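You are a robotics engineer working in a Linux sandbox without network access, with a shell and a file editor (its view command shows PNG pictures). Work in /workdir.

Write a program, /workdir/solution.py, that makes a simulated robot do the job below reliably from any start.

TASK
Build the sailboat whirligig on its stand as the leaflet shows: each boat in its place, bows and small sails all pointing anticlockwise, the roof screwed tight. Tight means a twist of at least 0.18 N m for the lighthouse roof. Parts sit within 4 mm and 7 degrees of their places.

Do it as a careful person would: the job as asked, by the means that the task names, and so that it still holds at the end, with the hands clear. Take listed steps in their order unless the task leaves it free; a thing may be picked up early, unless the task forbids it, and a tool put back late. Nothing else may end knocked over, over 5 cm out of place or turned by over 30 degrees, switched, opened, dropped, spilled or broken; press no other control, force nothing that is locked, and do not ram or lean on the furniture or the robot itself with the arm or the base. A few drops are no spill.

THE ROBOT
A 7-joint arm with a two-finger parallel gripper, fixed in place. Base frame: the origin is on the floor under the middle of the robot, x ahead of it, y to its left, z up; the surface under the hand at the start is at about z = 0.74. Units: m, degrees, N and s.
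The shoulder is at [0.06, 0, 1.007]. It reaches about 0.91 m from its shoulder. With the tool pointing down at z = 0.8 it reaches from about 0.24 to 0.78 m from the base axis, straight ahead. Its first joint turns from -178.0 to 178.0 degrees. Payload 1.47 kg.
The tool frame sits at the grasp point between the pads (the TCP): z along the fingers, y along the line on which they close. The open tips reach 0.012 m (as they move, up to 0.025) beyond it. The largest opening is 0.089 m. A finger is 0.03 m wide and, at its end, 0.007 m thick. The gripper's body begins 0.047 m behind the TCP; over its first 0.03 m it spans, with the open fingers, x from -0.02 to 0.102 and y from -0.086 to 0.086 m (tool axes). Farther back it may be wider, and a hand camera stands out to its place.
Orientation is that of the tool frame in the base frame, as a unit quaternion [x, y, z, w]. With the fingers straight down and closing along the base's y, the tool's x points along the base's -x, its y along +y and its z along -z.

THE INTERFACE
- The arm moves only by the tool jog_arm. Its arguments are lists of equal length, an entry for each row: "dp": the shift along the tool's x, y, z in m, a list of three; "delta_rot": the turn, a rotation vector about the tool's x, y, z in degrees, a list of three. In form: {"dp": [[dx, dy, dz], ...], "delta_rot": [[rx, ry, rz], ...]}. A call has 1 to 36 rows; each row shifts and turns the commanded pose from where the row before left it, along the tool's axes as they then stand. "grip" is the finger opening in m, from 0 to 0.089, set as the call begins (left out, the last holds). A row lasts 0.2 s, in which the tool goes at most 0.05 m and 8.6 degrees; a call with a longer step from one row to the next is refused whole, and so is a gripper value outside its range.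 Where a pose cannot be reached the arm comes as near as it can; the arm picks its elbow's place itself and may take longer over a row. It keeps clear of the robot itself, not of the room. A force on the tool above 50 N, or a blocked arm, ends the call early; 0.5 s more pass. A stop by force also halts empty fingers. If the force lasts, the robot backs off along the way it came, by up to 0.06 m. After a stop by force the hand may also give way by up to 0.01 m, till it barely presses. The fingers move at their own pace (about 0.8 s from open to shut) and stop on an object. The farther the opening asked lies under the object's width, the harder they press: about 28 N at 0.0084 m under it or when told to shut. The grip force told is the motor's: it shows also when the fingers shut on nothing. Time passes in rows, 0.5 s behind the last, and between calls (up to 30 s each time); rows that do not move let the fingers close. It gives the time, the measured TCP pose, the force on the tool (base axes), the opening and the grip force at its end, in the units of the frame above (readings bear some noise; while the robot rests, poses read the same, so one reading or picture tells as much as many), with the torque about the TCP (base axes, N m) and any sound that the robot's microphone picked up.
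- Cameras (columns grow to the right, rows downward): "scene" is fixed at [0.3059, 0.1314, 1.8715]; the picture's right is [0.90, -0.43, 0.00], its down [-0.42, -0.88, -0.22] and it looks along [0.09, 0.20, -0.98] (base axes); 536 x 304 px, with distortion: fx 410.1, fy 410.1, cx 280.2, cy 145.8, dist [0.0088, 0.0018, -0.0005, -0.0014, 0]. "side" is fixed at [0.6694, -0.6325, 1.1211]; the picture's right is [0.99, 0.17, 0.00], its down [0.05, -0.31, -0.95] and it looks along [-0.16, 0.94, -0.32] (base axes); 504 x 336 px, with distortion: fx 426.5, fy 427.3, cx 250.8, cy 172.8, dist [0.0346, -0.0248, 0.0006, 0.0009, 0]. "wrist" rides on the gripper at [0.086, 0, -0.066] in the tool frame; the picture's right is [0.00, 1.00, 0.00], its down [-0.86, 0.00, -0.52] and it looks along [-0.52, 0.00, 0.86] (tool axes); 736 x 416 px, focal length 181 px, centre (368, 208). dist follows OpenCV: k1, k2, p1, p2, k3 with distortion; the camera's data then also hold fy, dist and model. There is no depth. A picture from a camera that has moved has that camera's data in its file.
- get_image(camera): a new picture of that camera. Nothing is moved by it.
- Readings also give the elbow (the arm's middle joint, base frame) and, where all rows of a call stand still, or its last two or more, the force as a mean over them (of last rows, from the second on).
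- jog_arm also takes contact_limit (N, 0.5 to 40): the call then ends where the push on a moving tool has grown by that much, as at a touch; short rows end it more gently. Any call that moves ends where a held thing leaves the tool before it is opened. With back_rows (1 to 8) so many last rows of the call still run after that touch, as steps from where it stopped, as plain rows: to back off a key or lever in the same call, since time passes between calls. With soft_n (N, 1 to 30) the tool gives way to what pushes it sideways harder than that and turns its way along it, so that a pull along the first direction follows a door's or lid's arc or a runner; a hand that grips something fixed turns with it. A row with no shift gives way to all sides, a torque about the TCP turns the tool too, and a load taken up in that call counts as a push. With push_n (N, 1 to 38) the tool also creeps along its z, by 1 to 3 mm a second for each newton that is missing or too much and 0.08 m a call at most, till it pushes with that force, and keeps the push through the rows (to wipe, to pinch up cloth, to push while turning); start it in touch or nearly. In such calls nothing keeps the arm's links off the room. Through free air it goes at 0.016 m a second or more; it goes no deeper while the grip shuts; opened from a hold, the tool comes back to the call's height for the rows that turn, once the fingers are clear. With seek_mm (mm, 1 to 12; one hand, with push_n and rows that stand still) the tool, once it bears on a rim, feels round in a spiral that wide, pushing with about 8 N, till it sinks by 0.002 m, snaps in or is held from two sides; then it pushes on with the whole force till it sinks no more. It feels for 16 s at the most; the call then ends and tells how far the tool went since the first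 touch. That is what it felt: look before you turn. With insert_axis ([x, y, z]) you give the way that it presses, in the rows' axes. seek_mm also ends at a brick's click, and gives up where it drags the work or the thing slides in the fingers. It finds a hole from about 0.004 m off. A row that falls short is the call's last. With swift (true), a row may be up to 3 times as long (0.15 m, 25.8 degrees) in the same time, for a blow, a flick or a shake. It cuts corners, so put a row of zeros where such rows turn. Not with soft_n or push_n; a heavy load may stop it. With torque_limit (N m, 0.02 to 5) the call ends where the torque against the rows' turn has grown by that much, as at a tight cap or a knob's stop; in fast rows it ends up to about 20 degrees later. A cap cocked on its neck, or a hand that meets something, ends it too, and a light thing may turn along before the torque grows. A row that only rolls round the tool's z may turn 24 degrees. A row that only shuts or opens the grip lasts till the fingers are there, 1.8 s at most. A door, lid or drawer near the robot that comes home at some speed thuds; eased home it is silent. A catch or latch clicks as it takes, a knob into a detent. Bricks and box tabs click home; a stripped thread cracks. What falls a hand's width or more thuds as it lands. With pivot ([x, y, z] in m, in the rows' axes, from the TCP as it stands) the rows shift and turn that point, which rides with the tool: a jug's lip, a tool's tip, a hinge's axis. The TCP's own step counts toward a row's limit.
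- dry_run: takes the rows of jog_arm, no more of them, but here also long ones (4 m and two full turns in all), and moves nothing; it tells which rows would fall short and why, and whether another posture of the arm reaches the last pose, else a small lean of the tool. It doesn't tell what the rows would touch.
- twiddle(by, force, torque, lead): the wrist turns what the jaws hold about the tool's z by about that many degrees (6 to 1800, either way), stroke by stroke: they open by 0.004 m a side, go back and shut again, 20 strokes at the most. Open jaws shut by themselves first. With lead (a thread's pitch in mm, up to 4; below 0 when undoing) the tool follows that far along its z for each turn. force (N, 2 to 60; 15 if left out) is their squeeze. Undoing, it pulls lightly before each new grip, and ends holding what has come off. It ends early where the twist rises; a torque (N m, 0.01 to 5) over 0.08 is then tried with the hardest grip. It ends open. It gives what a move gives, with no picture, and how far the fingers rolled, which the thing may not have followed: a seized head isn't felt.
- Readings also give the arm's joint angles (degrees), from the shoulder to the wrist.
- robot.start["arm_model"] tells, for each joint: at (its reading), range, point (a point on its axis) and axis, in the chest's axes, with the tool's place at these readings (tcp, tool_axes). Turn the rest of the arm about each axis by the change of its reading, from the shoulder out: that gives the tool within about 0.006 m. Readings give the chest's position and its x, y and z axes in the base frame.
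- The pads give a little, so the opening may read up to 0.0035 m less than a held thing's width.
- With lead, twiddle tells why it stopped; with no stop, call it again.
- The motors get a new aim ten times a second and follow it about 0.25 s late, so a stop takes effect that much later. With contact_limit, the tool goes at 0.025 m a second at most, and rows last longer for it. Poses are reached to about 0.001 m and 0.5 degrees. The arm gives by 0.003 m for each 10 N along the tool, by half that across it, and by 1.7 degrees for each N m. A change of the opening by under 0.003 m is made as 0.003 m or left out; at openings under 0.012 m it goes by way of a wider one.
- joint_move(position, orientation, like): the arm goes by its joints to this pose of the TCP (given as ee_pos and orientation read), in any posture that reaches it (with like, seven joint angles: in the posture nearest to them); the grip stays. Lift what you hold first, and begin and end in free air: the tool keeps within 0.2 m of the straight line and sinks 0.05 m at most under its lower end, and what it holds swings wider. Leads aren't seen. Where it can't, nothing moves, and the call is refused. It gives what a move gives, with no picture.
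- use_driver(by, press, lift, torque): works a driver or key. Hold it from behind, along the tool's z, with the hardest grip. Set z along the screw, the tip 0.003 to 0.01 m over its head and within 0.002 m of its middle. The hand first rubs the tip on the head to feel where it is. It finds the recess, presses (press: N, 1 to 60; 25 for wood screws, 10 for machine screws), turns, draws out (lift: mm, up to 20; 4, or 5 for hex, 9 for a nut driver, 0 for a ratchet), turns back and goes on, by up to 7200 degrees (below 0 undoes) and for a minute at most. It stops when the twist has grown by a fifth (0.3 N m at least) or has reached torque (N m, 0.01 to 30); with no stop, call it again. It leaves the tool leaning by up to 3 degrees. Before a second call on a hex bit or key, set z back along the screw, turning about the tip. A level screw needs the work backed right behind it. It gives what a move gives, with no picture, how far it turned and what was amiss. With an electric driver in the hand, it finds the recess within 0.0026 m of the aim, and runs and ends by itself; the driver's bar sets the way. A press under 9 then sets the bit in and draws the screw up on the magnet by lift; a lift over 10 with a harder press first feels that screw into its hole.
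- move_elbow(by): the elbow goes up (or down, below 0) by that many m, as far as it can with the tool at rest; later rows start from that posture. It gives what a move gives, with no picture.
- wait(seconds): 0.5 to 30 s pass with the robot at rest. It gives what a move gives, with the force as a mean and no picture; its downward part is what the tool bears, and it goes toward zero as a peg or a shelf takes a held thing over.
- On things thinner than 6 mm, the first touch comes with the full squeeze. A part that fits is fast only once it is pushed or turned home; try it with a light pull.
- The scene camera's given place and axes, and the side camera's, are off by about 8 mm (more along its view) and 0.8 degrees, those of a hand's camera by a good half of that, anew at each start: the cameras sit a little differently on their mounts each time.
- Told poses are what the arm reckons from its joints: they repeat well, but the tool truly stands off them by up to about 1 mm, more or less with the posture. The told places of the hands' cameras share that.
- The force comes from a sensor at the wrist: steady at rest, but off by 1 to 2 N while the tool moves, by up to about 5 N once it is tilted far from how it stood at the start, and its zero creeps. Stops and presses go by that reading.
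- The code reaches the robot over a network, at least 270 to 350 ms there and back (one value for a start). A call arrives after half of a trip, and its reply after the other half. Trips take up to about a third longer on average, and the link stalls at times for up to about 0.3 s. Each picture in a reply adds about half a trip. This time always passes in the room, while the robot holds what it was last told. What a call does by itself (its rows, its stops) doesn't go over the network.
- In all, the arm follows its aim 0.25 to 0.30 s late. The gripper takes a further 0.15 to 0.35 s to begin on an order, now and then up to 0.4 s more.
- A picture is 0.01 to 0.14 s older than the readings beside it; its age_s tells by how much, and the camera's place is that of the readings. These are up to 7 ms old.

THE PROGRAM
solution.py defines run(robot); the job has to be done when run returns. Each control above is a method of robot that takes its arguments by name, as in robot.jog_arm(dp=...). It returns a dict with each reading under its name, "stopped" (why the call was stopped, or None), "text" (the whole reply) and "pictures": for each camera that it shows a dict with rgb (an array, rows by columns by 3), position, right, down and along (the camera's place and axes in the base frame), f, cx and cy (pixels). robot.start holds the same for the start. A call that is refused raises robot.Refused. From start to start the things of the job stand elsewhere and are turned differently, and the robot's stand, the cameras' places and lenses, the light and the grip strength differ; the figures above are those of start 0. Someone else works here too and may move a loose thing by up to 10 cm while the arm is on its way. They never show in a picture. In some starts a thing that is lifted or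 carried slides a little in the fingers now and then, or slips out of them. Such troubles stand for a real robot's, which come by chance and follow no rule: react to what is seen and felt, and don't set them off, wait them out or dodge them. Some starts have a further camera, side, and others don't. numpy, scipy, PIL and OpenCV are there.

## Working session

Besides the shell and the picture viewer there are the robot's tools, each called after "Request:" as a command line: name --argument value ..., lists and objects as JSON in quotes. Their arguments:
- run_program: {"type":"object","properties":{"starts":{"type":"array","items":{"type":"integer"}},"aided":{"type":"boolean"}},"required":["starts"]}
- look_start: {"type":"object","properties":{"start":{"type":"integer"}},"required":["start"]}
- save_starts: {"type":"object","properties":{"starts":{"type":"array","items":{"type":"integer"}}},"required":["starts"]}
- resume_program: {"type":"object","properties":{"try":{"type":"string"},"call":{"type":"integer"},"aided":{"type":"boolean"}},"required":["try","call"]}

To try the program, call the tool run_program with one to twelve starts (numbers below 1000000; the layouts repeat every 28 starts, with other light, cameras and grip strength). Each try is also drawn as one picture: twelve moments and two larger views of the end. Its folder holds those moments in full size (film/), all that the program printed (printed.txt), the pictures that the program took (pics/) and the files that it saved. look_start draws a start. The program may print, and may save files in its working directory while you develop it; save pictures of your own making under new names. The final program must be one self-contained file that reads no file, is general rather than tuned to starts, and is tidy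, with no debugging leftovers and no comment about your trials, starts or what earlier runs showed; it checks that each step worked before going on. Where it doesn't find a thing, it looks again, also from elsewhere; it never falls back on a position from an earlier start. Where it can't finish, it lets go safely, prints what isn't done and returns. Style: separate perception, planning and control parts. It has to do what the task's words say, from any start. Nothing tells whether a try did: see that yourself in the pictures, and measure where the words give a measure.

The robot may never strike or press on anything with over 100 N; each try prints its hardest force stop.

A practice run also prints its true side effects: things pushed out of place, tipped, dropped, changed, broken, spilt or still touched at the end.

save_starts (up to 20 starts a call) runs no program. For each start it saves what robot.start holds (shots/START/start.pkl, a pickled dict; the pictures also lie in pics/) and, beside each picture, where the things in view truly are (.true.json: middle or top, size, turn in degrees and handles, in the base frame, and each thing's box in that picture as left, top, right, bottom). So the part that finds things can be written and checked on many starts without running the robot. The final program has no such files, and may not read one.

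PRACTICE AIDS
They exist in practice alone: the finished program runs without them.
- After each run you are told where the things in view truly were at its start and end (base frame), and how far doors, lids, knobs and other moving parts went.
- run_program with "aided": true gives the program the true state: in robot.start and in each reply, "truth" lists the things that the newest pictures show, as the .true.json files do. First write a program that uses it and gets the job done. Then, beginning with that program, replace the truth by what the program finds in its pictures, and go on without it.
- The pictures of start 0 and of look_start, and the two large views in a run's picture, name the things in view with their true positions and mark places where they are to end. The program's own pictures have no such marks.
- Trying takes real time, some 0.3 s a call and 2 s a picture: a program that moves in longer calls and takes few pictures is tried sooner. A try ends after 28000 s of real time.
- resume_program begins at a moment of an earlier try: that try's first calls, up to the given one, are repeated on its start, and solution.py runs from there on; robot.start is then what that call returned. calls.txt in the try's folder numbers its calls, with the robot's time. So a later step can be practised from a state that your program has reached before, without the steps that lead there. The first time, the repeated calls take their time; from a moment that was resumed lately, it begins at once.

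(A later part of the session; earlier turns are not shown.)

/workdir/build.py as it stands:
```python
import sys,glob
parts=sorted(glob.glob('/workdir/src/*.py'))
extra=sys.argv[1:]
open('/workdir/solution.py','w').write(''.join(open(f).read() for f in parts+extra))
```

```bash
cd /workdir && cat src/60_job.py
```

```text
# ======================================================================================
# The job
# ======================================================================================

def survey_pose(direction, distance, height=1.08, tilt=25):
    return polar(direction, distance, height) @ turn("y", -tilt) @ FINGERS_DOWN


CLEAR_HEIGHT = 1.13
REST_POSES = [survey_pose(direction, 0.42, CLEAR_HEIGHT, 0) for direction in range(-50, 100, 20)]
SURVEY_ROUNDS = [
    [survey_pose(direction, 0.42) for direction in (-50, -15, 20, 55, 90)]
    + [survey_pose(direction, 0.68) for direction in (85, 59, 33, 7, -19, -45)],
    [survey_pose(direction, 0.55, 1.06, 10) for direction in range(-60, 110, 20)]
    + [survey_pose(direction, 0.74, 1.06, 35) for direction in range(98, -70, -26)],
]


class Builder:
    """Carries out the leaflet's steps, and checks each by eye or by feel."""

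    TRIES = 4
    PATIENCE = 12           # how often a step is begun before it is given up
    TIGHT = 0.3             # N m, with room to spare over what the task asks
    SCREWED_DOWN = -3 * MM  # a tight roof sits at least so much lower than a loose one

    def __init__(self, robot):
        self.arm, self.scene = Arm(robot), Scene()
        self.kinematics = Kinematics(robot.start)
        self.planner = Planner(self.kinematics, self.scene)
        self.width = 0.0
        self.calibrated = self.roof_tight = False

    # ---- Getting about

    def travel(self, goal):
        """Goes to a pose. Turns that could flip the wrist are made by the joints, high up."""
        leaning = min(tilt_of(self.arm.tool), tilt_of(goal)) < 140
        if self.arm.contorted or (leaning and has_moved(self.arm.tool, goal, 0.2, 20)):
            self.take_up_posture(self.planner.within_reach(shift(z=CLEAR_HEIGHT - goal[2, 3]) @ goal))
        self.check_grip()
        route = self.planner.route(self.arm.tool, goal, self.arm.opening)
        if not route:
            raise Trouble("there is no clear way for the hand")
        self.arm.move(route)
        self.arm.raise_elbow()

    def check_grip(self):
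        if (body := self.scene.held) and self.arm.jaws_empty:
            self.scene.forget(body, self.arm.tool)
            raise Trouble(f"the {body.kind.name} is no longer between the fingers")

    def back_off(self, height):
        self.arm.move(self.planner.climb(self.arm.tool, self.arm.tool[2, 3] + height), step=0.02)

    def take_up_posture(self, *poses):
        """Lifts the hand above everything and goes by the joints to one of the poses, or else to a rest pose."""
        for _ in range(self.TRIES):
            with suppress(Trouble):
                self.back_off(CLEAR_HEIGHT - self.arm.tool[2, 3])
                break
        for pose in [*poses, *sorted(REST_POSES, key=lambda pose: gap(pose, self.arm.tool))]:
            angles = self.kinematics.solve(pose)
            if angles is not None and self.arm.set_posture(pose, angles):
                return

    def retreat(self):
        """Takes the hand up and away from the work: by a planned way if there is one, else straight up."""
        with suppress(Trouble):
            self.back_off(Planner.HOVER)
            self.travel(min(REST_POSES, key=lambda pose: gap(pose, self.arm.tool)))
        self.take_up_posture()

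    # ---- Looking

    def look_from(self, pose):
        self.travel(self.planner.within_reach(pose))
        return self.arm.look()

    def looks_near(self, tool, aside, back=0.03):
        """Views from near a pose, each taken only when it is asked for."""
        return map(self.look_from, self.planner.viewpoints(tool, self.arm.opening, aside, back))

    def look_round(self, point, height):
        """Views of a point from all sides."""
        above = upright(*point[:2], height, bearing(point))
        poses = [above @ turn("z", yaw) @ FINGERS_DOWN for yaw in (-135, -45, 45, 135)]
        return [next(self.looks_near(pose, 0.0, -0.03)) for pose in poses]

    def survey(self, find_parts):
        """Looks the table over until find_parts has found all that was missing; gives the views."""
        self.arm.set_jaws(Planner.WIDEST)
        views = []
        for poses in SURVEY_ROUNDS:
            views += [self.look_from(pose) for pose in poses]
            self.arm.camera.grey = table_grey(views)
            find_parts(views)
            if not self.scene.missing():
                break
        return views

    def get_bearings(self):
        """Finds the parts and the table, and how the camera sits from close looks at the stand."""
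        self.scene.bodies.clear()
        self.arm.camera = HandCamera()
        views = self.survey(self.scene.take_stock)
        if not self.scene.calibrate(self.look_round(self.part(STAND).middle, 0.945), views):
            raise Trouble("the stand isn't where it was")
        if not self.scene.the(RACK):
            raise Trouble("the rack of sails is nowhere to be seen")
        self.scene.map_table(views)
        self.calibrated = True

    def study(self, kind, points):
        """Looks at points from all sides till a part is plain to see; gives the likeliest part, or None."""
        merit, best = 0.5, None
        for point in points:
            found = self.scene.make_out(kind, point, self.look_round(point, point[2] + 0.11))
            merit, best = max((merit, best), found, key=itemgetter(0))
            if merit > 0.62:
                break
        if best:
            self.scene.add(best)
        return best

    def examine(self, body):
        """Finds out anew how a part lies; gives it."""
        self.scene.forget(body)
        if not (found := self.study(body.kind, [body.middle])):
            raise Trouble(f"the {body.kind.name} isn't where it was")
        return found

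    def track_down(self, views):
        """Checks on all that was known, and follows up where missing parts may have got to."""
        self.scene.review(views)
        for kind in self.scene.missing():
            if kind.grips:
                self.study(kind, self.scene.leads(kind, views))

    def part(self, kind):
        if not self.scene.the(kind):
            raise Trouble(f"the {kind.name} is nowhere to be seen")
        return self.scene.the(kind)

    # ---- Handling a part

    def reach_for(self, body, grasp):
        """Brings the open jaws round a part; tells False, with the hand above, if it has been moved."""
        def seen_in(view):
            return self.scene.sight(body, [view]) or body.tumbled or grasp.blind

        before, hold = body.pose, inverse(body.pose) @ grasp.tool
        self.arm.set_jaws(grasp.opening)
        if not seen_in(self.look_from(shift(z=Planner.HOVER) @ grasp.tool)):
            self.scene.forget(body)
            raise Trouble(f"the {body.kind.name} isn't where it was")
        if has_moved(before, body.pose):
            return False
        before = body.pose
        self.arm.move([shift(z=Planner.HOVER) @ before @ hold])
        if self.arm.feel(before @ hold):
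            self.scene.forget(body)
            raise Trouble(f"the hand touched something on its way to the {body.kind.name}")
        if seen_in(self.arm.look()) and not has_moved(before, body.pose, 4 * MM):
            return True
        self.arm.rise(Planner.HOVER)
        return False

    def shut_on(self, grip):
        self.width = grip.width
        self.arm.set_jaws(max(grip.width - 12 * MM, 0.0))

    def take(self, body, choose_grasp):
        """Picks a part up with the grasp that choose_grasp gives; tells False if it gives none."""
        for _ in range(self.TRIES):
            grasp, before = choose_grasp(), body.pose
            if not grasp:
                return False
            if self.reach_for(body, grasp):
                break
        else:
            self.scene.forget(body)
            raise Trouble(f"the {body.kind.name} is seen at another place each time")
        way_out, in_doubt = self.planner.way_out(body), grasp.grip.makeshift or grasp.blind or body.tumbled
        if body.kind is SAIL and room_below(grasp.grip, before) < 3 * MM:
            self.arm.feel(shift(z=-5 * MM) @ self.arm.tool, 2, MM)      # it lies flat: the tips must reach the table
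        self.shut_on(grasp.grip)
        seen = self.scene.seize(body, self.arm.look(), inverse(before) @ grasp.tool)
        if self.arm.jaws_empty or not -4 * MM < self.arm.opening - self.width < 8 * MM or not (seen or in_doubt):
            self.arm.set_jaws(grasp.opening)
            self.scene.forget(body, self.arm.tool)
            raise Trouble(f"the jaws didn't shut well on the {body.kind.name}")
        self.width = max(self.width, self.arm.opening)
        if way_out.any():
            self.arm.rise(5 * MM)
            self.arm.feel(shift(*way_out) @ self.arm.tool)
        self.back_off(Planner.HOVER)
        return True

    def open_jaws(self):
        """Opens the jaws a little and lifts the hand off the part; a finger beneath it is drawn out first."""
        self.arm.set_jaws(self.width + 10 * MM)
        if abs(self.arm.tool[2, 1]) > 0.3:
            self.arm.move([self.arm.tool @ shift(z=-0.03)], step=0.01)
        self.back_off(self.planner.clear_height(self.arm.tool, self.arm.opening, 0.02))

    def let_go(self, pose, joint=None):
        """Lets the held part come to rest at a pose."""
        body = self.scene.held
        body.pose, body.held, body.joint = pose, False, joint
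        self.open_jaws()

    def set_down(self):
        """Puts the held part on the nearest free spot (a sail on the rack), or else right below the hand."""
        body = self.scene.held
        spot, level = self.planner.perch(self.width) if body.kind is SAIL else None, RACK_TOP
        if spot is None:
            spot, level = self.planner.free_spot(self.width, self.arm.tool), TABLE_Z
        if spot is not None:
            self.travel(shift(z=Planner.HOVER) @ spot)
        bottom = body.shape.bottom(self.arm.tool @ body.pose)
        tips = lowest_point(hand_boxes(self.width + 10 * MM), self.arm.tool)
        down = shift(z=level - bottom) @ self.arm.tool
        self.arm.lower(down[2, 3] + max(bottom - tips, -5 * MM))
        pose = down @ body.pose
        self.let_go(upright(*pose[:2, 3], TABLE_Z, heading(pose)) if tilt_of(pose) < 5 else pose)

    def put_away(self):
        """Puts the held part where it is easy to take up again."""
        slot = self.planner.free_slot(self.width) if self.scene.held.kind is SAIL else None
        if slot:
            self.insert(slot)
        else:
            self.set_down()

    def relocate(self, body):
        """Moves a part to where it is easy to take up; gives it as it lies then."""
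        if self.take(body, lambda: self.planner.parking(body)):
            self.put_away()
            return self.examine(body) if body.tumbled else body
        self.drag(body)
        return self.examine(body)

    def drag(self, body):
        """Draws a part out into the open with the fingertips."""
        if not (plan := self.planner.dragging(body)):
            self.scene.forget(body)
            raise Trouble(f"the {body.kind.name} can't be got at where it lies")
        tool, step = plan
        self.arm.set_jaws(0.0)
        self.travel(shift(z=Planner.HOVER) @ tool)
        self.arm.drag(tool, step)
        body.pose = shift(*step) @ body.pose
        self.back_off(Planner.HOVER)

    def fetch(self, body, joint):
        """Takes a part up so that it can be fitted, by way of a better place if need be."""
        if body.tumbled:
            body = self.examine(body)
        for _ in range(self.TRIES + 1):
            if self.take(body, lambda: self.planner.fitting(body, joint)):
                return
            body = self.relocate(body)
        raise Trouble(f"the {body.kind.name} can't be brought to its place")

    def gauge(self, mouth):
        """Touches the held sail's foot down beside a slot. Seen edge on, it doesn't show how far it has slid."""
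        beside = mouth @ shift(y=9 * MM) @ inverse(self.scene.held.pose)
        above = shift(z=SAIL_SLIDE + 0.01) @ beside
        self.arm.move([above])
        if not self.arm.feel(shift(z=-0.012) @ beside, 3, 2 * MM):
            raise Trouble("the sail's foot isn't felt beside the slot")
        slide = self.arm.tool[2, 3] - beside[2, 3]
        self.scene.slide_held(slide)
        self.arm.move([shift(z=max(slide, 0)) @ above])

    def line_up(self, joint):
        """Looks at the held part and its seat from close by; gives the pose that the part is to take."""
        body = self.scene.held
        for _ in range(self.TRIES):
            before, held = self.scene.seat(joint), body.pose
            tool = self.planner.placing(self.scene.seats(joint), joint.depth, inverse(held),
                                        self.width, self.planner.obstacles())[1]
            if tool is None:
                raise Trouble(f"the {body.kind.name} can't be fitted the way it is held")
            for view in islice(self.looks_near(shift(z=joint.depth) @ tool, 0.035), self.TRIES):
                if (seat := self.scene.sight_seat(joint, [view])) is not None:
                    break
            else:
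                raise Trouble(f"the {joint.base.name} isn't where it was")
            if has_moved(before, self.scene.seat(joint)):
                continue
            seat = seat @ inverse(before) @ tool @ held
            if body.kind is SAIL:
                self.gauge(shift(z=joint.depth) @ seat)
            if not self.scene.sight_held(view):
                raise Trouble(f"the {body.kind.name} isn't seen between the fingers")
            if not has_moved(held, body.pose):
                return seat
        raise Trouble(f"the {joint.base.name} is seen at another place each time")

    def insert(self, joint):
        """Brings the held part down onto its seat, or as near as the hand can go, and lets go."""
        body, seat = self.scene.held, self.line_up(joint)
        seated = seat @ inverse(body.pose)
        mouth = shift(z=joint.depth) @ seated
        self.arm.move([shift(z=0.02) @ mouth, shift(z=0.02) @ mouth, shift(z=6 * MM) @ mouth], step=0.02)
        self.arm.work_down(seated[2, 3] + self.planner.clear_height(seated, self.width + 10 * MM, MM))
        if self.arm.tool[2, 3] > mouth[2, 3] - min(joint.depth / 2, 7 * MM):
            raise Trouble(f"the {body.kind.name} didn't go onto the {joint.base.name}")
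        self.let_go(self.scene.seat(joint) if joint.base is STAND else seat, joint)

    def height_on_seat(self, body, allowed):
        """How far a fitted part stands above its seat. If a first look shows more than allowed, it looks all round."""
        def measure(views):
            self.scene.sight(self.scene.foundation(body), views)
            return self.scene.sight_mounted(body, views)

        height = None
        if gap(self.arm.tool, body.pose) < 0.06:
            height = measure([next(self.looks_near(self.arm.tool, 0.06))])
        if height is None or height > allowed:
            height = measure(self.look_round(body.middle, body.middle[2] + 0.11))
        if height is None:
            self.scene.forget(body)
            raise Trouble(f"the {body.kind.name} isn't seen on its seat")
        return height

    def square(self, body, height):
        """Shuts the jaws on a part that stands proud of its seat, which squares it, and works it down."""
        seat = body.pose
        body.pose = shift(z=height) @ seat
        grasp = self.planner.squaring(body)
        body.pose = seat
        if grasp:
            self.arm.set_jaws(grasp.opening)
            self.travel(shift(z=Planner.HOVER) @ grasp.tool)
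            if not self.arm.feel(grasp.tool):
                self.shut_on(grasp.grip)
                self.arm.work_down(grasp.tool[2, 3] - min(height, 15 * MM))
            self.open_jaws()

    # ---- The steps

    def make_room(self):
        """Settles how the cross is to stand, and moves parts away that it would cover."""
        stand = self.part(STAND)
        stand.pose = upright(*stand.pose[:3, 3], self.planner.cross_heading())
        for body in self.planner.in_the_way():
            self.relocate(body)

    def mount(self, joint, part=None):
        """Fits a part at a joint unless it is there already, and sees that it has gone home."""
        if not self.scene.at(joint):
            self.fetch(part or self.part(joint.kind), joint)
            self.insert(joint)
        body = self.scene.at(joint)
        for _ in range(self.TRIES):
            height = 0.0 if body.checked else self.height_on_seat(body, Scene.HOME)
            if height < Scene.HOME:
                body.checked = True
                return
            self.square(body, height)
        raise Trouble(f"the {body.kind.name} hasn't gone all the way down")

    def screw_roof(self):
        roof, grip = self.part(ROOF), ROOF.grips[0]
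        above = upright(*roof.pose[:3, 3], bearing(roof.pose[:3, 3]))
        tool = above @ hand_on(grip_frame(grip, above), grip.width, 0)
        self.arm.set_jaws(grip.width + 12 * MM)
        self.travel(shift(z=0.04) @ tool)
        self.arm.feel(tool)
        for _ in range(8):
            tight = self.arm.screw(self.TIGHT)
            self.arm.move([shift(z=max(self.arm.tool[2, 3] - tool[2, 3], -4 * MM)) @ tool])
            if tight:
                break
        self.arm.rise(0.05)
        if not tight or self.height_on_seat(roof, self.SCREWED_DOWN) > self.SCREWED_DOWN:
            raise Trouble("the roof isn't screwed down")
        roof.pose, self.roof_tight = shift(z=-5 * MM) @ roof.pose, True

    def mount_sails(self):
        for joint in filter(self.scene.at, SAIL_JOINTS):
            self.mount(joint)
        while joints := [joint for joint in SAIL_JOINTS if not self.scene.at(joint)]:
            if not self.scene.spare_sails():
                raise Trouble("a sail is nowhere to be seen")
            self.mount(*self.planner.next_sail(joints))

    def assemble(self):
        """Carries out all steps that are still open, in the leaflet's order, and looks the result over."""
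        for joint in ROD_JOINTS:
            if joint.kind is TEAL_ARM and not self.scene.at(joint):
                self.make_room()
            self.mount(joint)
        if not self.roof_tight:
            self.screw_roof()
        for joint in HULL_JOINTS:
            self.mount(joint)
        self.mount_sails()
        self.scene.review(self.look_round(self.part(STAND).middle, 1.0))
        if self.open_steps():
            raise Trouble("a part is no longer seen in its place")

    def open_steps(self):
        steps = [f"{joint.kind.name} on the {joint.base.name}" for joint in LEAFLET_JOINTS
                 if not (self.scene.at(joint) and self.scene.at(joint).checked)]
        return steps + ["screwing the roof tight"] * (not self.roof_tight)

    def withdraw(self):
        """Puts down whatever the hand holds and takes it up and away from the work."""
        for put_down in (self.put_away, self.set_down, None):
            with suppress(Trouble):
                self.arm.rest()
                self.check_grip()
            self.retreat()
            if not (self.scene.held and put_down):
                return
            with suppress(Trouble):
                put_down()

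    def build(self):
        """Builds the whirligig. After trouble it looks the table over anew and goes on from there."""
        failures = Counter()
        while max(failures.values(), default=0) < self.PATIENCE:
            try:
                if failures:
                    self.withdraw()
                else:
                    self.take_up_posture()
                if self.calibrated:
                    self.survey(self.track_down)
                else:
                    self.get_bearings()
                self.assemble()
                break
            except Trouble as trouble:
                print(f"Trouble: {trouble}.")
                failures[len(self.open_steps())] += 1
                self.planner.dither = min(failures[len(self.open_steps())] - 1, 3)
        with suppress(Trouble):
            self.withdraw()


def run(robot):
    builder = Builder(robot)
    builder.build()
    for step in builder.open_steps():
        print(f"Not done: {step}.")
```

```bash
cd /workdir && pkill -f "fk4.py" ; sleep 1; pkill -f "fk4.py"; pkill -f fk3.py; sleep 1; pkill -f fk3.py; pkill -f fk4.py; python3 build.py && wc -l solution.py && grep -nE "open\(|pickle|truth|trace" solution.py | head; tail -8 solution.py; ps aux | grep -E "fk3|fk4" | head -3
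```

```text
2334 solution.py
            self.withdraw()


def run(robot):
    builder = Builder(robot)
    builder.build()
    for step in builder.open_steps():
        print(f"Not done: {step}.")
agent    30790  0.0  0.0   4320  2672 ?        S    00:59   0:00 grep -E fk3|fk4
```

Request:
run_program --starts '[1011,1012,1013,1014,1015,1016,1017,1018,1019,1020]' --aided false

```text
start 1011: the program ran to its end; ended at 1144 s after 419 calls; force stops 0; side effects: none; picture: runs/048_start1011/film.png
truly, at the start (base frame, m): whirligig stand middle [0.556, 0.018, 0.834], turned -37.0 degrees; brass bearing disc middle [0.328, -0.031, 0.744], turned 64.0 degrees; teal cross arm middle [0.463, 0.157, 0.756], turned 4.0 degrees; white cross arm middle [0.47, 0.225, 0.756], turned 0.0 degrees; red boat hull middle [0.368, -0.4, 0.752], turned -132.0 degrees; wooden sail middle [0.317, 0.322, 0.81], turned -95.0 degrees; blue boat hull middle [0.471, -0.519, 0.752], turned -162.0 degrees; wooden sail middle [0.387, 0.316, 0.81], turned -95.0 degrees; orange boat hull middle [0.446, -0.297, 0.752], turned 177.0 degrees; wooden sail middle [0.456, 0.311, 0.81], turned -95.0 degrees; green boat hull middle [0.608, -0.136, 0.752], turned -18.0 degrees; wooden sail middle [0.526, 0.305, 0.81], turned -95.0 degrees; white tower piece middle [0.629, -0.28, 0.762], turned -144.0 degrees; black tower piece middle [0.708, -0.523, 0.757], turned 114.0 degrees; gallery disc middle [0.349, -0.224, 0.744], turned -161.0 degrees; lantern bead middle [0.607, -0.422, 0.751], turned -106.0 degrees
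truly, at the end (base frame, m): whirligig stand middle [0.556, 0.018, 0.834], turned -38.0 degrees; brass bearing disc middle [0.555, 0.018, 0.784], turned 64.0 degrees; teal cross arm middle [0.556, 0.018, 0.804], turned -10.0 degrees; white cross arm middle [0.556, 0.018, 0.804], turned 80.0 degrees; red boat hull middle [0.678, 0.007, 0.813], turned 80.0 degrees; wooden sail middle [0.679, 0.009, 0.875], turned 80.0 degrees; blue boat hull middle [0.567, 0.14, 0.813], turned 169.0 degrees; wooden sail middle [0.433, 0.026, 0.875], turned -101.0 degrees; orange boat hull middle [0.434, 0.029, 0.813], turned -101.0 degrees; wooden sail middle [0.564, 0.141, 0.875], turned 169.0 degrees; green boat hull middle [0.546, -0.105, 0.813], turned -10.0 degrees; wooden sail middle [0.548, -0.105, 0.875], turned -10.0 degrees; white tower piece middle [0.556, 0.018, 0.828], turned -116.0 degrees; black tower piece middle [0.555, 0.018, 0.868], turned -166.0 degrees; gallery disc middle [0.556, 0.018, 0.89], turned -111.0 degrees; lantern bead middle [0.556, 0.018, 0.906], turned -56.0 degrees

start 1012: the program ran to its end; ended at 1193 s after 418 calls; force stops 0; side effects: none; picture: runs/048_start1012/film.png
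truly, at the start (base frame, m): whirligig stand middle [0.366, 0.091, 0.834], turned 45.0 degrees; brass bearing disc middle [0.528, 0.01, 0.744], turned -68.0 degrees; teal cross arm middle [0.47, 0.21, 0.756], turned 0.0 degrees; white cross arm middle [0.623, 0.262, 0.756], turned 3.0 degrees; red boat hull middle [0.454, -0.356, 0.752], turned -94.0 degrees; wooden sail middle [0.419, 0.449, 0.81], turned -113.0 degrees; blue boat hull middle [0.418, -0.508, 0.752], turned -37.0 degrees; wooden sail middle [0.483, 0.421, 0.81], turned -113.0 degrees; orange boat hull middle [0.368, -0.215, 0.752], turned 69.0 degrees; wooden sail middle [0.547, 0.394, 0.81], turned -113.0 degrees; green boat hull middle [0.618, -0.506, 0.752], turned 114.0 degrees; wooden sail middle [0.611, 0.366, 0.81], turned -113.0 degrees; white tower piece middle [0.583, -0.168, 0.762], turned -67.0 degrees; black tower piece middle [0.463, -0.248, 0.757], turned -156.0 degrees; gallery disc middle [0.68, -0.233, 0.744], turned 18.0 degrees; lantern bead middle [0.385, -0.318, 0.751], turned 123.0 degrees
truly, at the end (base frame, m): whirligig stand middle [0.366, 0.091, 0.834], turned 45.0 degrees; brass bearing disc middle [0.366, 0.09, 0.784], turned -54.0 degrees; teal cross arm middle [0.365, 0.091, 0.804], turned 47.0 degrees; white cross arm middle [0.365, 0.091, 0.804], turned -43.0 degrees; red boat hull middle [0.439, 0.188, 0.813], turned 137.0 degrees; wooden sail middle [0.292, -0.008, 0.875], turned -42.0 degrees; blue boat hull middle [0.269, 0.166, 0.813], turned -133.0 degrees; wooden sail middle [0.464, 0.017, 0.875], turned 47.0 degrees; orange boat hull middle [0.291, -0.006, 0.813], turned -43.0 degrees; wooden sail middle [0.438, 0.19, 0.875], turned 138.0 degrees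; green boat hull middle [0.463, 0.015, 0.813], turned 47.0 degrees; wooden sail middle [0.267, 0.164, 0.875], turned -133.0 degrees; white tower piece middle [0.366, 0.091, 0.828], turned -40.0 degrees; black tower piece middle [0.367, 0.09, 0.868], turned -108.0 degrees; gallery disc middle [0.366, 0.091, 0.89], turned 50.0 degrees; lantern bead middle [0.366, 0.091, 0.906], turned -175.0 degrees

start 1013: the program ran to its end; ended at 1662 s after 640 calls; force stops 0; side effects: none; picture: runs/048_start1013/film.png
truly, at the start (base frame, m): whirligig stand middle [0.382, 0.386, 0.834], turned 161.0 degrees; brass bearing disc middle [0.748, 0.289, 0.744], turned -34.0 degrees; teal cross arm middle [0.403, 0.66, 0.756], turned 128.0 degrees; white cross arm middle [0.279, 0.521, 0.756], turned -155.0 degrees; red boat hull middle [0.372, 0.209, 0.752], turned 123.0 degrees; wooden sail middle [0.047, 0.484, 0.81], turned -34.0 degrees; blue boat hull middle [0.459, 0.031, 0.752], turned -26.0 degrees; wooden sail middle [0.087, 0.541, 0.81], turned -34.0 degrees; orange boat hull middle [0.6, 0.137, 0.752], turned 111.0 degrees; wooden sail middle [0.126, 0.599, 0.81], turned -34.0 degrees; green boat hull middle [0.655, 0.217, 0.752], turned -26.0 degrees; wooden sail middle [0.166, 0.657, 0.81], turned -34.0 degrees; white tower piece middle [0.539, 0.487, 0.762], turned -81.0 degrees; black tower piece middle [0.628, 0.421, 0.757], turned 119.0 degrees; gallery disc middle [0.602, 0.005, 0.744], turned 55.0 degrees; lantern bead middle [0.444, 0.271, 0.751], turned -166.0 degrees
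truly, at the end (base frame, m): whirligig stand middle [0.382, 0.386, 0.834], turned 161.0 degrees; brass bearing disc middle [0.382, 0.386, 0.784], turned -14.0 degrees; teal cross arm middle [0.382, 0.385, 0.804], turned -111.0 degrees; white cross arm middle [0.382, 0.386, 0.804], turned 160.0 degrees; red boat hull middle [0.414, 0.504, 0.813], turned 159.0 degrees; wooden sail middle [0.261, 0.416, 0.875], turned -111.0 degrees; blue boat hull middle [0.263, 0.418, 0.813], turned -112.0 degrees; wooden sail middle [0.412, 0.506, 0.875], turned 159.0 degrees; orange boat hull middle [0.35, 0.266, 0.813], turned -21.0 degrees; wooden sail middle [0.352, 0.266, 0.875], turned -21.0 degrees; green boat hull middle [0.501, 0.353, 0.813], turned 69.0 degrees; wooden sail middle [0.502, 0.356, 0.875], turned 70.0 degrees; white tower piece middle [0.381, 0.386, 0.828], turned -67.0 degrees; black tower piece middle [0.382, 0.386, 0.868], turned 144.0 degrees; gallery disc middle [0.382, 0.386, 0.89], turned 111.0 degrees; lantern bead middle [0.381, 0.385, 0.906], turned -141.0 degrees
Trouble: the teal arm didn't go onto the stand.

start 1014: the program ran to its end; ended at 1225 s after 437 calls; force stops 0; side effects: none; picture: runs/048_start1014/film.png
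truly, at the start (base frame, m): whirligig stand middle [0.486, 0.012, 0.834], turned -167.0 degrees; brass bearing disc middle [0.328, -0.352, 0.744], turned -137.0 degrees; teal cross arm middle [0.509, 0.132, 0.756], turned 177.0 degrees; white cross arm middle [0.544, 0.228, 0.756], turned -7.0 degrees; red boat hull middle [0.37, -0.162, 0.752], turned 112.0 degrees; wooden sail middle [0.475, 0.335, 0.81], turned -62.0 degrees; blue boat hull middle [0.455, -0.378, 0.752], turned 4.0 degrees; wooden sail middle [0.537, 0.367, 0.81], turned -62.0 degrees; orange boat hull middle [0.592, -0.38, 0.752], turned 40.0 degrees; wooden sail middle [0.599, 0.4, 0.81], turned -62.0 degrees; green boat hull middle [0.563, -0.552, 0.752], turned 140.0 degrees; wooden sail middle [0.661, 0.433, 0.81], turned -62.0 degrees; white tower piece middle [0.497, -0.13, 0.762], turned 44.0 degrees; black tower piece middle [0.469, -0.442, 0.757], turned -81.0 degrees; gallery disc middle [0.475, -0.258, 0.744], turned -109.0 degrees; lantern bead middle [0.661, -0.29, 0.751], turned -92.0 degrees
truly, at the end (base frame, m): whirligig stand middle [0.485, 0.012, 0.834], turned -167.0 degrees; brass bearing disc middle [0.485, 0.012, 0.784], turned -82.0 degrees; teal cross arm middle [0.485, 0.012, 0.804], turned -154.0 degrees; white cross arm middle [0.485, 0.012, 0.804], turned -64.0 degrees; red boat hull middle [0.59, 0.077, 0.813], turned 116.0 degrees; wooden sail middle [0.589, 0.08, 0.875], turned 116.0 degrees; blue boat hull middle [0.421, 0.116, 0.813], turned -153.0 degrees; wooden sail middle [0.382, -0.054, 0.875], turned -63.0 degrees; orange boat hull middle [0.381, -0.052, 0.813], turned -63.0 degrees; wooden sail middle [0.551, -0.091, 0.875], turned 26.0 degrees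; green boat hull middle [0.549, -0.092, 0.813], turned 26.0 degrees; wooden sail middle [0.418, 0.114, 0.875], turned -153.0 degrees; white tower piece middle [0.485, 0.011, 0.828], turned 31.0 degrees; black tower piece middle [0.485, 0.011, 0.868], turned -39.0 degrees; gallery disc middle [0.484, 0.011, 0.89], turned -82.0 degrees; lantern bead middle [0.484, 0.012, 0.906], turned -66.0 degrees

start 1015: the program ran to its end; ended at 1182 s after 436 calls; force stops 0; side effects: none; picture: runs/048_start1015/film.png
truly, at the start (base frame, m): whirligig stand middle [0.408, 0.275, 0.834], turned -139.0 degrees; brass bearing disc middle [0.482, 0.467, 0.744], turned 18.0 degrees; teal cross arm middle [0.319, 0.522, 0.756], turned 60.0 degrees; white cross arm middle [0.067, 0.459, 0.756], turned -50.0 degrees; red boat hull middle [0.702, 0.043, 0.752], turned -100.0 degrees; wooden sail middle [0.15, 0.541, 0.81], turned -33.0 degrees; blue boat hull middle [0.849, -0.056, 0.752], turned -64.0 degrees; wooden sail middle [0.188, 0.6, 0.81], turned -33.0 degrees; orange boat hull middle [0.304, 0.184, 0.752], turned -37.0 degrees; wooden sail middle [0.226, 0.659, 0.81], turned -33.0 degrees; green boat hull middle [0.562, 0.339, 0.752], turned 0.0 degrees; wooden sail middle [0.265, 0.717, 0.81], turned -33.0 degrees; white tower piece middle [0.763, 0.176, 0.762], turned 102.0 degrees; black tower piece middle [0.529, 0.166, 0.757], turned 49.0 degrees; gallery disc middle [0.558, 0.033, 0.744], turned -157.0 degrees; lantern bead middle [0.575, 0.223, 0.751], turned -135.0 degrees
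truly, at the end (base frame, m): whirligig stand middle [0.408, 0.275, 0.834], turned -139.0 degrees; brass bearing disc middle [0.408, 0.275, 0.784], turned 15.0 degrees; teal cross arm middle [0.408, 0.276, 0.804], turned -1.0 degrees; white cross arm middle [0.408, 0.276, 0.804], turned -91.0 degrees; red boat hull middle [0.53, 0.285, 0.813], turned 89.0 degrees; wooden sail middle [0.286, 0.265, 0.875], turned -91.0 degrees; blue boat hull middle [0.399, 0.398, 0.813], turned 179.0 degrees; wooden sail middle [0.396, 0.398, 0.875], turned 179.0 degrees; orange boat hull middle [0.286, 0.267, 0.813], turned -91.0 degrees; wooden sail middle [0.53, 0.287, 0.875], turned 90.0 degrees; green boat hull middle [0.417, 0.154, 0.813], turned -1.0 degrees; wooden sail middle [0.42, 0.154, 0.875], turned -2.0 degrees; white tower piece middle [0.408, 0.275, 0.828], turned 129.0 degrees; black tower piece middle [0.408, 0.276, 0.868], turned 78.0 degrees; gallery disc middle [0.408, 0.275, 0.89], turned -113.0 degrees; lantern bead middle [0.408, 0.276, 0.906], turned -90.0 degrees

start 1016: the program ran to its end; ended at 1830 s after 737 calls; force stops 0; side effects: none; picture: runs/048_start1016/film.png
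truly, at the start (base frame, m): whirligig stand middle [0.431, 0.096, 0.834], turned -1.0 degrees; brass bearing disc middle [0.565, -0.417, 0.744], turned -3.0 degrees; teal cross arm middle [0.489, 0.252, 0.756], turned 8.0 degrees; white cross arm middle [0.573, 0.338, 0.756], turned -5.0 degrees; red boat hull middle [0.349, -0.194, 0.752], turned -85.0 degrees; wooden sail middle [0.358, 0.502, 0.81], turned -110.0 degrees; blue boat hull middle [0.402, -0.427, 0.752], turned 120.0 degrees; wooden sail middle [0.423, 0.478, 0.81], turned -110.0 degrees; orange boat hull middle [0.508, -0.128, 0.752], turned -113.0 degrees; wooden sail middle [0.489, 0.453, 0.81], turned -110.0 degrees; green boat hull middle [0.313, 0.034, 0.752], turned 105.0 degrees; wooden sail middle [0.555, 0.429, 0.81], turned -110.0 degrees; white tower piece middle [0.611, -0.063, 0.762], turned 97.0 degrees; black tower piece middle [0.756, -0.23, 0.757], turned -84.0 degrees; gallery disc middle [0.509, -0.33, 0.744], turned 74.0 degrees; lantern bead middle [0.41, -0.23, 0.751], turned 9.0 degrees
truly, at the end (base frame, m): whirligig stand middle [0.431, 0.095, 0.834], turned -1.0 degrees; brass bearing disc middle [0.43, 0.095, 0.784], turned 56.0 degrees; teal cross arm middle [0.43, 0.095, 0.804], turned 46.0 degrees; white cross arm middle [0.43, 0.095, 0.804], turned -44.0 degrees; red boat hull middle [0.506, 0.19, 0.813], turned 136.0 degrees; wooden sail middle [0.504, 0.192, 0.875], turned 136.0 degrees; blue boat hull middle [0.334, 0.171, 0.813], turned -134.0 degrees; wooden sail middle [0.355, -0.002, 0.875], turned -44.0 degrees; orange boat hull middle [0.354, 0.0, 0.813], turned -44.0 degrees; wooden sail middle [0.528, 0.019, 0.875], turned 45.0 degrees; green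 boat hull middle [0.526, 0.018, 0.813], turned 46.0 degrees; wooden sail middle [0.332, 0.17, 0.875], turned -134.0 degrees; white tower piece middle [0.431, 0.095, 0.828], turned 117.0 degrees; black tower piece middle [0.431, 0.095, 0.868], turned -54.0 degrees; gallery disc middle [0.431, 0.095, 0.89], turned 119.0 degrees; lantern bead middle [0.431, 0.095, 0.906], turned 55.0 degrees
Trouble: the sail didn't go onto the orange hull.

start 1017: the program ran to its end; ended at 1522 s after 607 calls; force stops 0; side effects: none; picture: runs/048_start1017/film.png
truly, at the start (base frame, m): whirligig stand middle [0.315, 0.274, 0.834], turned -72.0 degrees; brass bearing disc middle [0.781, 0.378, 0.744], turned -143.0 degrees; teal cross arm middle [0.166, 0.585, 0.756], turned 45.0 degrees; white cross arm middle [0.289, 0.555, 0.756], turned 51.0 degrees; red boat hull middle [0.492, 0.392, 0.752], turned 44.0 degrees; wooden sail middle [0.045, 0.603, 0.81], turned -26.0 degrees; blue boat hull middle [0.469, 0.105, 0.752], turned -57.0 degrees; wooden sail middle [0.076, 0.666, 0.81], turned -26.0 degrees; orange boat hull middle [0.346, 0.485, 0.752], turned 36.0 degrees; wooden sail middle [0.107, 0.729, 0.81], turned -26.0 degrees; green boat hull middle [0.538, 0.217, 0.752], turned -47.0 degrees; wooden sail middle [0.138, 0.791, 0.81], turned -26.0 degrees; white tower piece middle [0.657, 0.137, 0.762], turned -10.0 degrees; black tower piece middle [0.606, 0.269, 0.757], turned -133.0 degrees; gallery disc middle [0.603, 0.396, 0.744], turned 54.0 degrees; lantern bead middle [0.502, 0.499, 0.751], turned 70.0 degrees
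truly, at the end (base frame, m): whirligig stand middle [0.314, 0.273, 0.834], turned -71.0 degrees; brass bearing disc middle [0.315, 0.273, 0.784], turned -113.0 degrees; teal cross arm middle [0.314, 0.273, 0.804], turned 78.0 degrees; white cross arm middle [0.314, 0.273, 0.804], turned -12.0 degrees; red boat hull middle [0.329, 0.395, 0.813], turned 168.0 degrees; wooden sail middle [0.193, 0.284, 0.875], turned -103.0 degrees; blue boat hull middle [0.193, 0.287, 0.813], turned -103.0 degrees; wooden sail middle [0.3, 0.15, 0.875], turned -13.0 degrees; orange boat hull middle [0.299, 0.151, 0.813], turned -14.0 degrees; wooden sail middle [0.327, 0.395, 0.875], turned 168.0 degrees; green boat hull middle [0.435, 0.258, 0.813], turned 78.0 degrees; wooden sail middle [0.436, 0.26, 0.875], turned 78.0 degrees; white tower piece middle [0.315, 0.273, 0.828], turned 20.0 degrees; black tower piece middle [0.314, 0.273, 0.868], turned -118.0 degrees; gallery disc middle [0.314, 0.273, 0.89], turned 72.0 degrees; lantern bead middle [0.315, 0.273, 0.906], turned 88.0 degrees
Trouble: stopped in row 7: the held thing left the tool; the commanded pose is now the measured one.

start 1018: the program ran to its end; ended at 1261 s after 405 calls; force stops 0; side effects: none; picture: runs/048_start1018/film.png
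truly, at the start (base frame, m): whirligig stand middle [0.526, 0.087, 0.834], turned -115.0 degrees; brass bearing disc middle [0.52, -0.086, 0.744], turned 153.0 degrees; teal cross arm middle [0.427, 0.228, 0.756], turned 0.0 degrees; white cross arm middle [0.432, 0.279, 0.756], turned -2.0 degrees; red boat hull middle [0.608, -0.115, 0.752], turned 76.0 degrees; wooden sail middle [0.361, 0.405, 0.81], turned -98.0 degrees; blue boat hull middle [0.339, -0.172, 0.752], turned -23.0 degrees; wooden sail middle [0.431, 0.395, 0.81], turned -98.0 degrees; orange boat hull middle [0.354, 0.065, 0.752], turned 71.0 degrees; wooden sail middle [0.5, 0.385, 0.81], turned -98.0 degrees; green boat hull middle [0.683, -0.306, 0.752], turned 5.0 degrees; wooden sail middle [0.569, 0.374, 0.81], turned -98.0 degrees; white tower piece middle [0.521, -0.215, 0.762], turned 163.0 degrees; black tower piece middle [0.532, -0.29, 0.757], turned 165.0 degrees; gallery disc middle [0.429, -0.077, 0.744], turned 59.0 degrees; lantern bead middle [0.663, -0.382, 0.751], turned 129.0 degrees
truly, at the end (base frame, m): whirligig stand middle [0.526, 0.087, 0.834], turned -115.0 degrees; brass bearing disc middle [0.525, 0.087, 0.784], turned -175.0 degrees; teal cross arm middle [0.526, 0.087, 0.804], turned 30.0 degrees; white cross arm middle [0.526, 0.087, 0.804], turned -59.0 degrees; red boat hull middle [0.626, 0.158, 0.813], turned 119.0 degrees; wooden sail middle [0.428, 0.014, 0.875], turned -61.0 degrees; blue boat hull middle [0.453, 0.186, 0.813], turned -149.0 degrees; wooden sail middle [0.625, 0.16, 0.875], turned 120.0 degrees; orange boat hull middle [0.426, 0.016, 0.813], turned -61.0 degrees; wooden sail middle [0.451, 0.185, 0.875], turned -150.0 degrees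; green boat hull middle [0.598, -0.012, 0.813], turned 30.0 degrees; wooden sail middle [0.601, -0.011, 0.875], turned 30.0 degrees; white tower piece middle [0.526, 0.087, 0.828], turned -156.0 degrees; black tower piece middle [0.526, 0.087, 0.868], turned -150.0 degrees; gallery disc middle [0.526, 0.087, 0.89], turned 118.0 degrees; lantern bead middle [0.525, 0.087, 0.906], turned 173.0 degrees
Trouble: there is no clear way for the hand.

start 1019: the program ran to its end; ended at 2563 s after 1009 calls; force stops 0; side effects: none; picture: runs/048_start1019/film.png
truly, at the start (base frame, m): whirligig stand middle [0.513, 0.459, 0.834], turned -144.0 degrees; brass bearing disc middle [0.778, 0.258, 0.744], turned -141.0 degrees; teal cross arm middle [0.349, 0.539, 0.756], turned 53.0 degrees; white cross arm middle [0.213, 0.357, 0.756], turned -30.0 degrees; red boat hull middle [0.423, 0.338, 0.752], turned -85.0 degrees; wooden sail middle [0.056, 0.506, 0.81], turned -48.0 degrees; blue boat hull middle [0.684, -0.143, 0.752], turned -157.0 degrees; wooden sail middle [0.108, 0.552, 0.81], turned -48.0 degrees; orange boat hull middle [0.628, 0.137, 0.752], turned -79.0 degrees; wooden sail middle [0.161, 0.599, 0.81], turned -48.0 degrees; green boat hull middle [0.621, -0.011, 0.752], turned 121.0 degrees; wooden sail middle [0.213, 0.646, 0.81], turned -48.0 degrees; white tower piece middle [0.539, 0.306, 0.762], turned 133.0 degrees; black tower piece middle [0.783, -0.081, 0.757], turned 6.0 degrees; gallery disc middle [0.742, 0.093, 0.744], turned -170.0 degrees; lantern bead middle [0.652, 0.341, 0.751], turned -176.0 degrees
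truly, at the end (base frame, m): whirligig stand middle [0.514, 0.459, 0.834], turned -144.0 degrees; brass bearing disc middle [0.514, 0.458, 0.784], turned -75.0 degrees; teal cross arm middle [0.514, 0.459, 0.804], turned -1.0 degrees; white cross arm middle [0.514, 0.459, 0.804], turned -90.0 degrees; red boat hull middle [0.635, 0.468, 0.813], turned 91.0 degrees; wooden sail middle [0.5, 0.582, 0.875], turned 180.0 degrees; blue boat hull middle [0.503, 0.581, 0.813], turned 179.0 degrees; wooden sail middle [0.392, 0.447, 0.875], turned -91.0 degrees; orange boat hull middle [0.392, 0.45, 0.813], turned -90.0 degrees; wooden sail middle [0.634, 0.471, 0.875], turned 89.0 degrees; green boat hull middle [0.525, 0.336, 0.813], turned 0.0 degrees; wooden sail middle [0.527, 0.336, 0.875], turned -2.0 degrees; white tower piece middle [0.513, 0.458, 0.828], turned 143.0 degrees; black tower piece middle [0.514, 0.459, 0.868], turned 51.0 degrees; gallery disc middle [0.513, 0.459, 0.89], turned -141.0 degrees; lantern bead middle [0.514, 0.459, 0.906], turned -162.0 degrees
Trouble: the sail didn't go onto the red hull.
Trouble: the sail didn't go onto the orange hull.

start 1020: the program ran to its end; ended at 2407 s after 911 calls; force stops 0; side effects: none; picture: runs/048_start1020/film.png
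truly, at the start (base frame, m): whirligig stand middle [0.443, 0.33, 0.834], turned -47.0 degrees; brass bearing disc middle [0.619, 0.381, 0.744], turned 112.0 degrees; teal cross arm middle [0.363, 0.498, 0.756], turned -156.0 degrees; white cross arm middle [0.365, 0.687, 0.756], turned -136.0 degrees; red boat hull middle [0.486, 0.018, 0.752], turned -87.0 degrees; wooden sail middle [0.118, 0.595, 0.81], turned -50.0 degrees; blue boat hull middle [0.632, -0.116, 0.752], turned 116.0 degrees; wooden sail middle [0.171, 0.64, 0.81], turned -50.0 degrees; orange boat hull middle [0.361, 0.214, 0.752], turned 47.0 degrees; wooden sail middle [0.225, 0.686, 0.81], turned -50.0 degrees; green boat hull middle [0.712, -0.004, 0.752], turned -26.0 degrees; wooden sail middle [0.278, 0.731, 0.81], turned -50.0 degrees; white tower piece middle [0.666, 0.2, 0.762], turned 13.0 degrees; black tower piece middle [0.472, 0.155, 0.757], turned 56.0 degrees; gallery disc middle [0.777, 0.148, 0.744], turned 107.0 degrees; lantern bead middle [0.633, 0.286, 0.751], turned 100.0 degrees
truly, at the end (base frame, m): whirligig stand middle [0.443, 0.33, 0.834], turned -47.0 degrees; brass bearing disc middle [0.443, 0.33, 0.784], turned 122.0 degrees; teal cross arm middle [0.443, 0.33, 0.804], turned 179.0 degrees; white cross arm middle [0.443, 0.33, 0.804], turned -89.0 degrees; red boat hull middle [0.565, 0.339, 0.813], turned 90.0 degrees; wooden sail middle [0.32, 0.319, 0.875], turned -91.0 degrees; blue boat hull middle [0.43, 0.452, 0.813], turned -179.0 degrees; wooden sail middle [0.565, 0.342, 0.875], turned 90.0 degrees; orange boat hull middle [0.321, 0.322, 0.813], turned -92.0 degrees; wooden sail middle [0.459, 0.208, 0.875], turned 1.0 degrees; green boat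 hull middle [0.456, 0.209, 0.813], turned 1.0 degrees; wooden sail middle [0.428, 0.452, 0.875], turned -180.0 degrees; white tower piece middle [0.443, 0.329, 0.828], turned 41.0 degrees; black tower piece middle [0.443, 0.33, 0.868], turned 116.0 degrees; gallery disc middle [0.443, 0.33, 0.89], turned 135.0 degrees; lantern bead middle [0.443, 0.329, 0.906], turned 128.0 degrees
Trouble: the sail didn't go onto the red hull.
Trouble: the sail didn't go onto the orange hull.
```

```bash
cd /workdir; ls runs/048_start1011 runs/048_start1011/film | head -40; for r in runs/048_*; do echo $r; grep -n -i "twiddle" $r/calls.txt | cut -c1-260 | tail -3; done; cat chk.py | head -40
```

```text
runs/048_start1011:
calls.txt
film
film.png
pics
printed.txt
solution.py

runs/048_start1011/film:
00_0s.png
01_31s.png
02_99s.png
03_149s.png
04_187s.png
05_266s.png
06_332s.png
07_460s.png
08_605s.png
09_764s.png
10_1045s.png
11_1144s.png
runs/048_start1011
237:237 672.0 s twiddle
240:240 705.3 s twiddle
243:243 722.3 s twiddle
runs/048_start1012
224:224 648.6 s twiddle
227:227 682.4 s twiddle
230:230 700.0 s twiddle
runs/048_start1013
438:438 1059.7 s twiddle
441:441 1093.6 s twiddle
444:444 1112.9 s twiddle
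runs/048_start1014
253:253 678.0 s twiddle
256:256 711.7 s twiddle
259:259 729.2 s twiddle
runs/048_start1015
236:236 661.4 s twiddle
239:239 694.6 s twiddle
242:242 711.5 s twiddle
runs/048_start1016
283:283 722.7 s twiddle
286:286 756.8 s twiddle
289:289 774.0 s twiddle
runs/048_start1017
292:292 827.7 s twiddle
295:295 851.5 s twiddle
298:298 874.8 s twiddle
runs/048_start1018
199:199 622.5 s twiddle
202:202 656.4 s twiddle
205:205 676.5 s twiddle
runs/048_start1019
238:238 675.1 s twiddle
241:241 708.6 s twiddle
244:244 725.8 s twiddle
runs/048_start1020
218:218 641.8 s twiddle
221:221 676.6 s twiddle
224:224 693.9 s twiddle
"""checks the end state of runs against the leaflet, from the last truth that the recorder logged"""
import sys,glob,re
for d in sorted(glob.glob('/workdir/runs/%s*'%sys.argv[1])):
    L=open(d+'/trace.txt').read().split('\n')
    taps=[int(m[1]) for l in L if (m:=re.search(r'down taps (\d+)',l))]
    print(d.split('/')[-1],'taps',taps,[l for l in L if 'END' in l])
    for l in L:
        if re.search('Trouble|made out|MOVED|STOP|drag|Not done|Error',l): print('   ',l[:170])
```

View /workdir/runs/048_start1019/film.png

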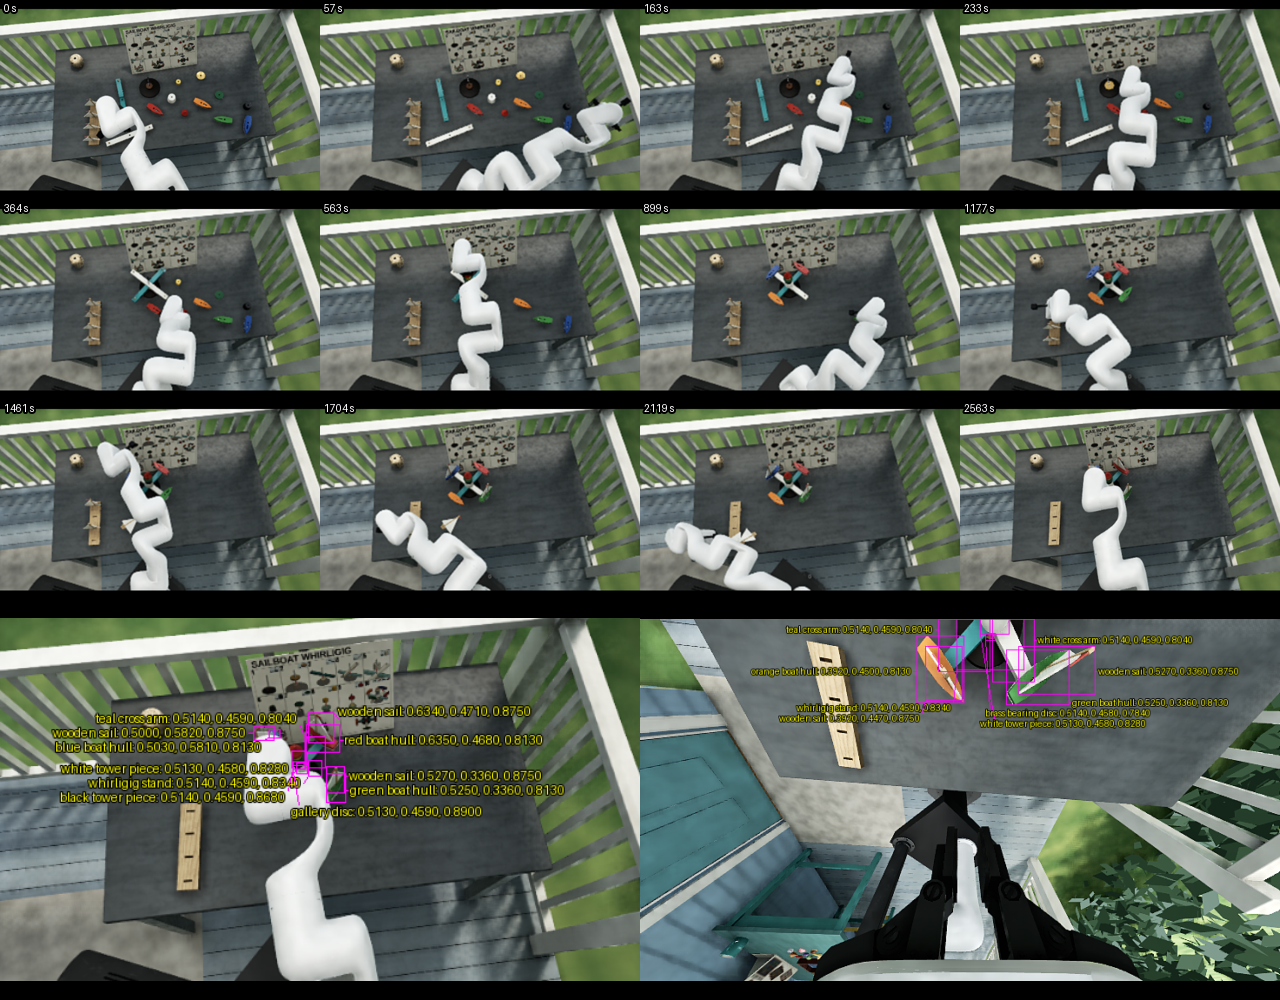

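```bash
cd /workdir && ls runs/048_start1019/pics | tail -8; ls runs/048_start1019/pics | wc -l; cat > endv.py <<'E'
import sys,glob,json,numpy as np
from PIL import Image,ImageDraw
runs=sorted(glob.glob('runs/%s*'%sys.argv[1]));W=Image.new('RGB',(4*400,((len(runs)+3)//4)*330))
for i,r in enumerate(runs):
    f=sorted(glob.glob(r+'/pics/*wrist*.png'),key=lambda s:int(s.split('/')[-1].split('_')[0]))[-1]
    im=Image.open(f).convert('RGB').crop((218,20,518,268)).resize((400,330),Image.LANCZOS);ImageDraw.Draw(im).text((4,4),r[-9:],fill='yellow')
    W.paste(im,(400*(i%4),330*(i//4)))
W.save('v/a.png')
E
python3 endv.py 048
```

```text
985_wrist.json
985_wrist.png
990_wrist.json
990_wrist.png
993_wrist.json
993_wrist.png
996_wrist.json
996_wrist.png
360
```

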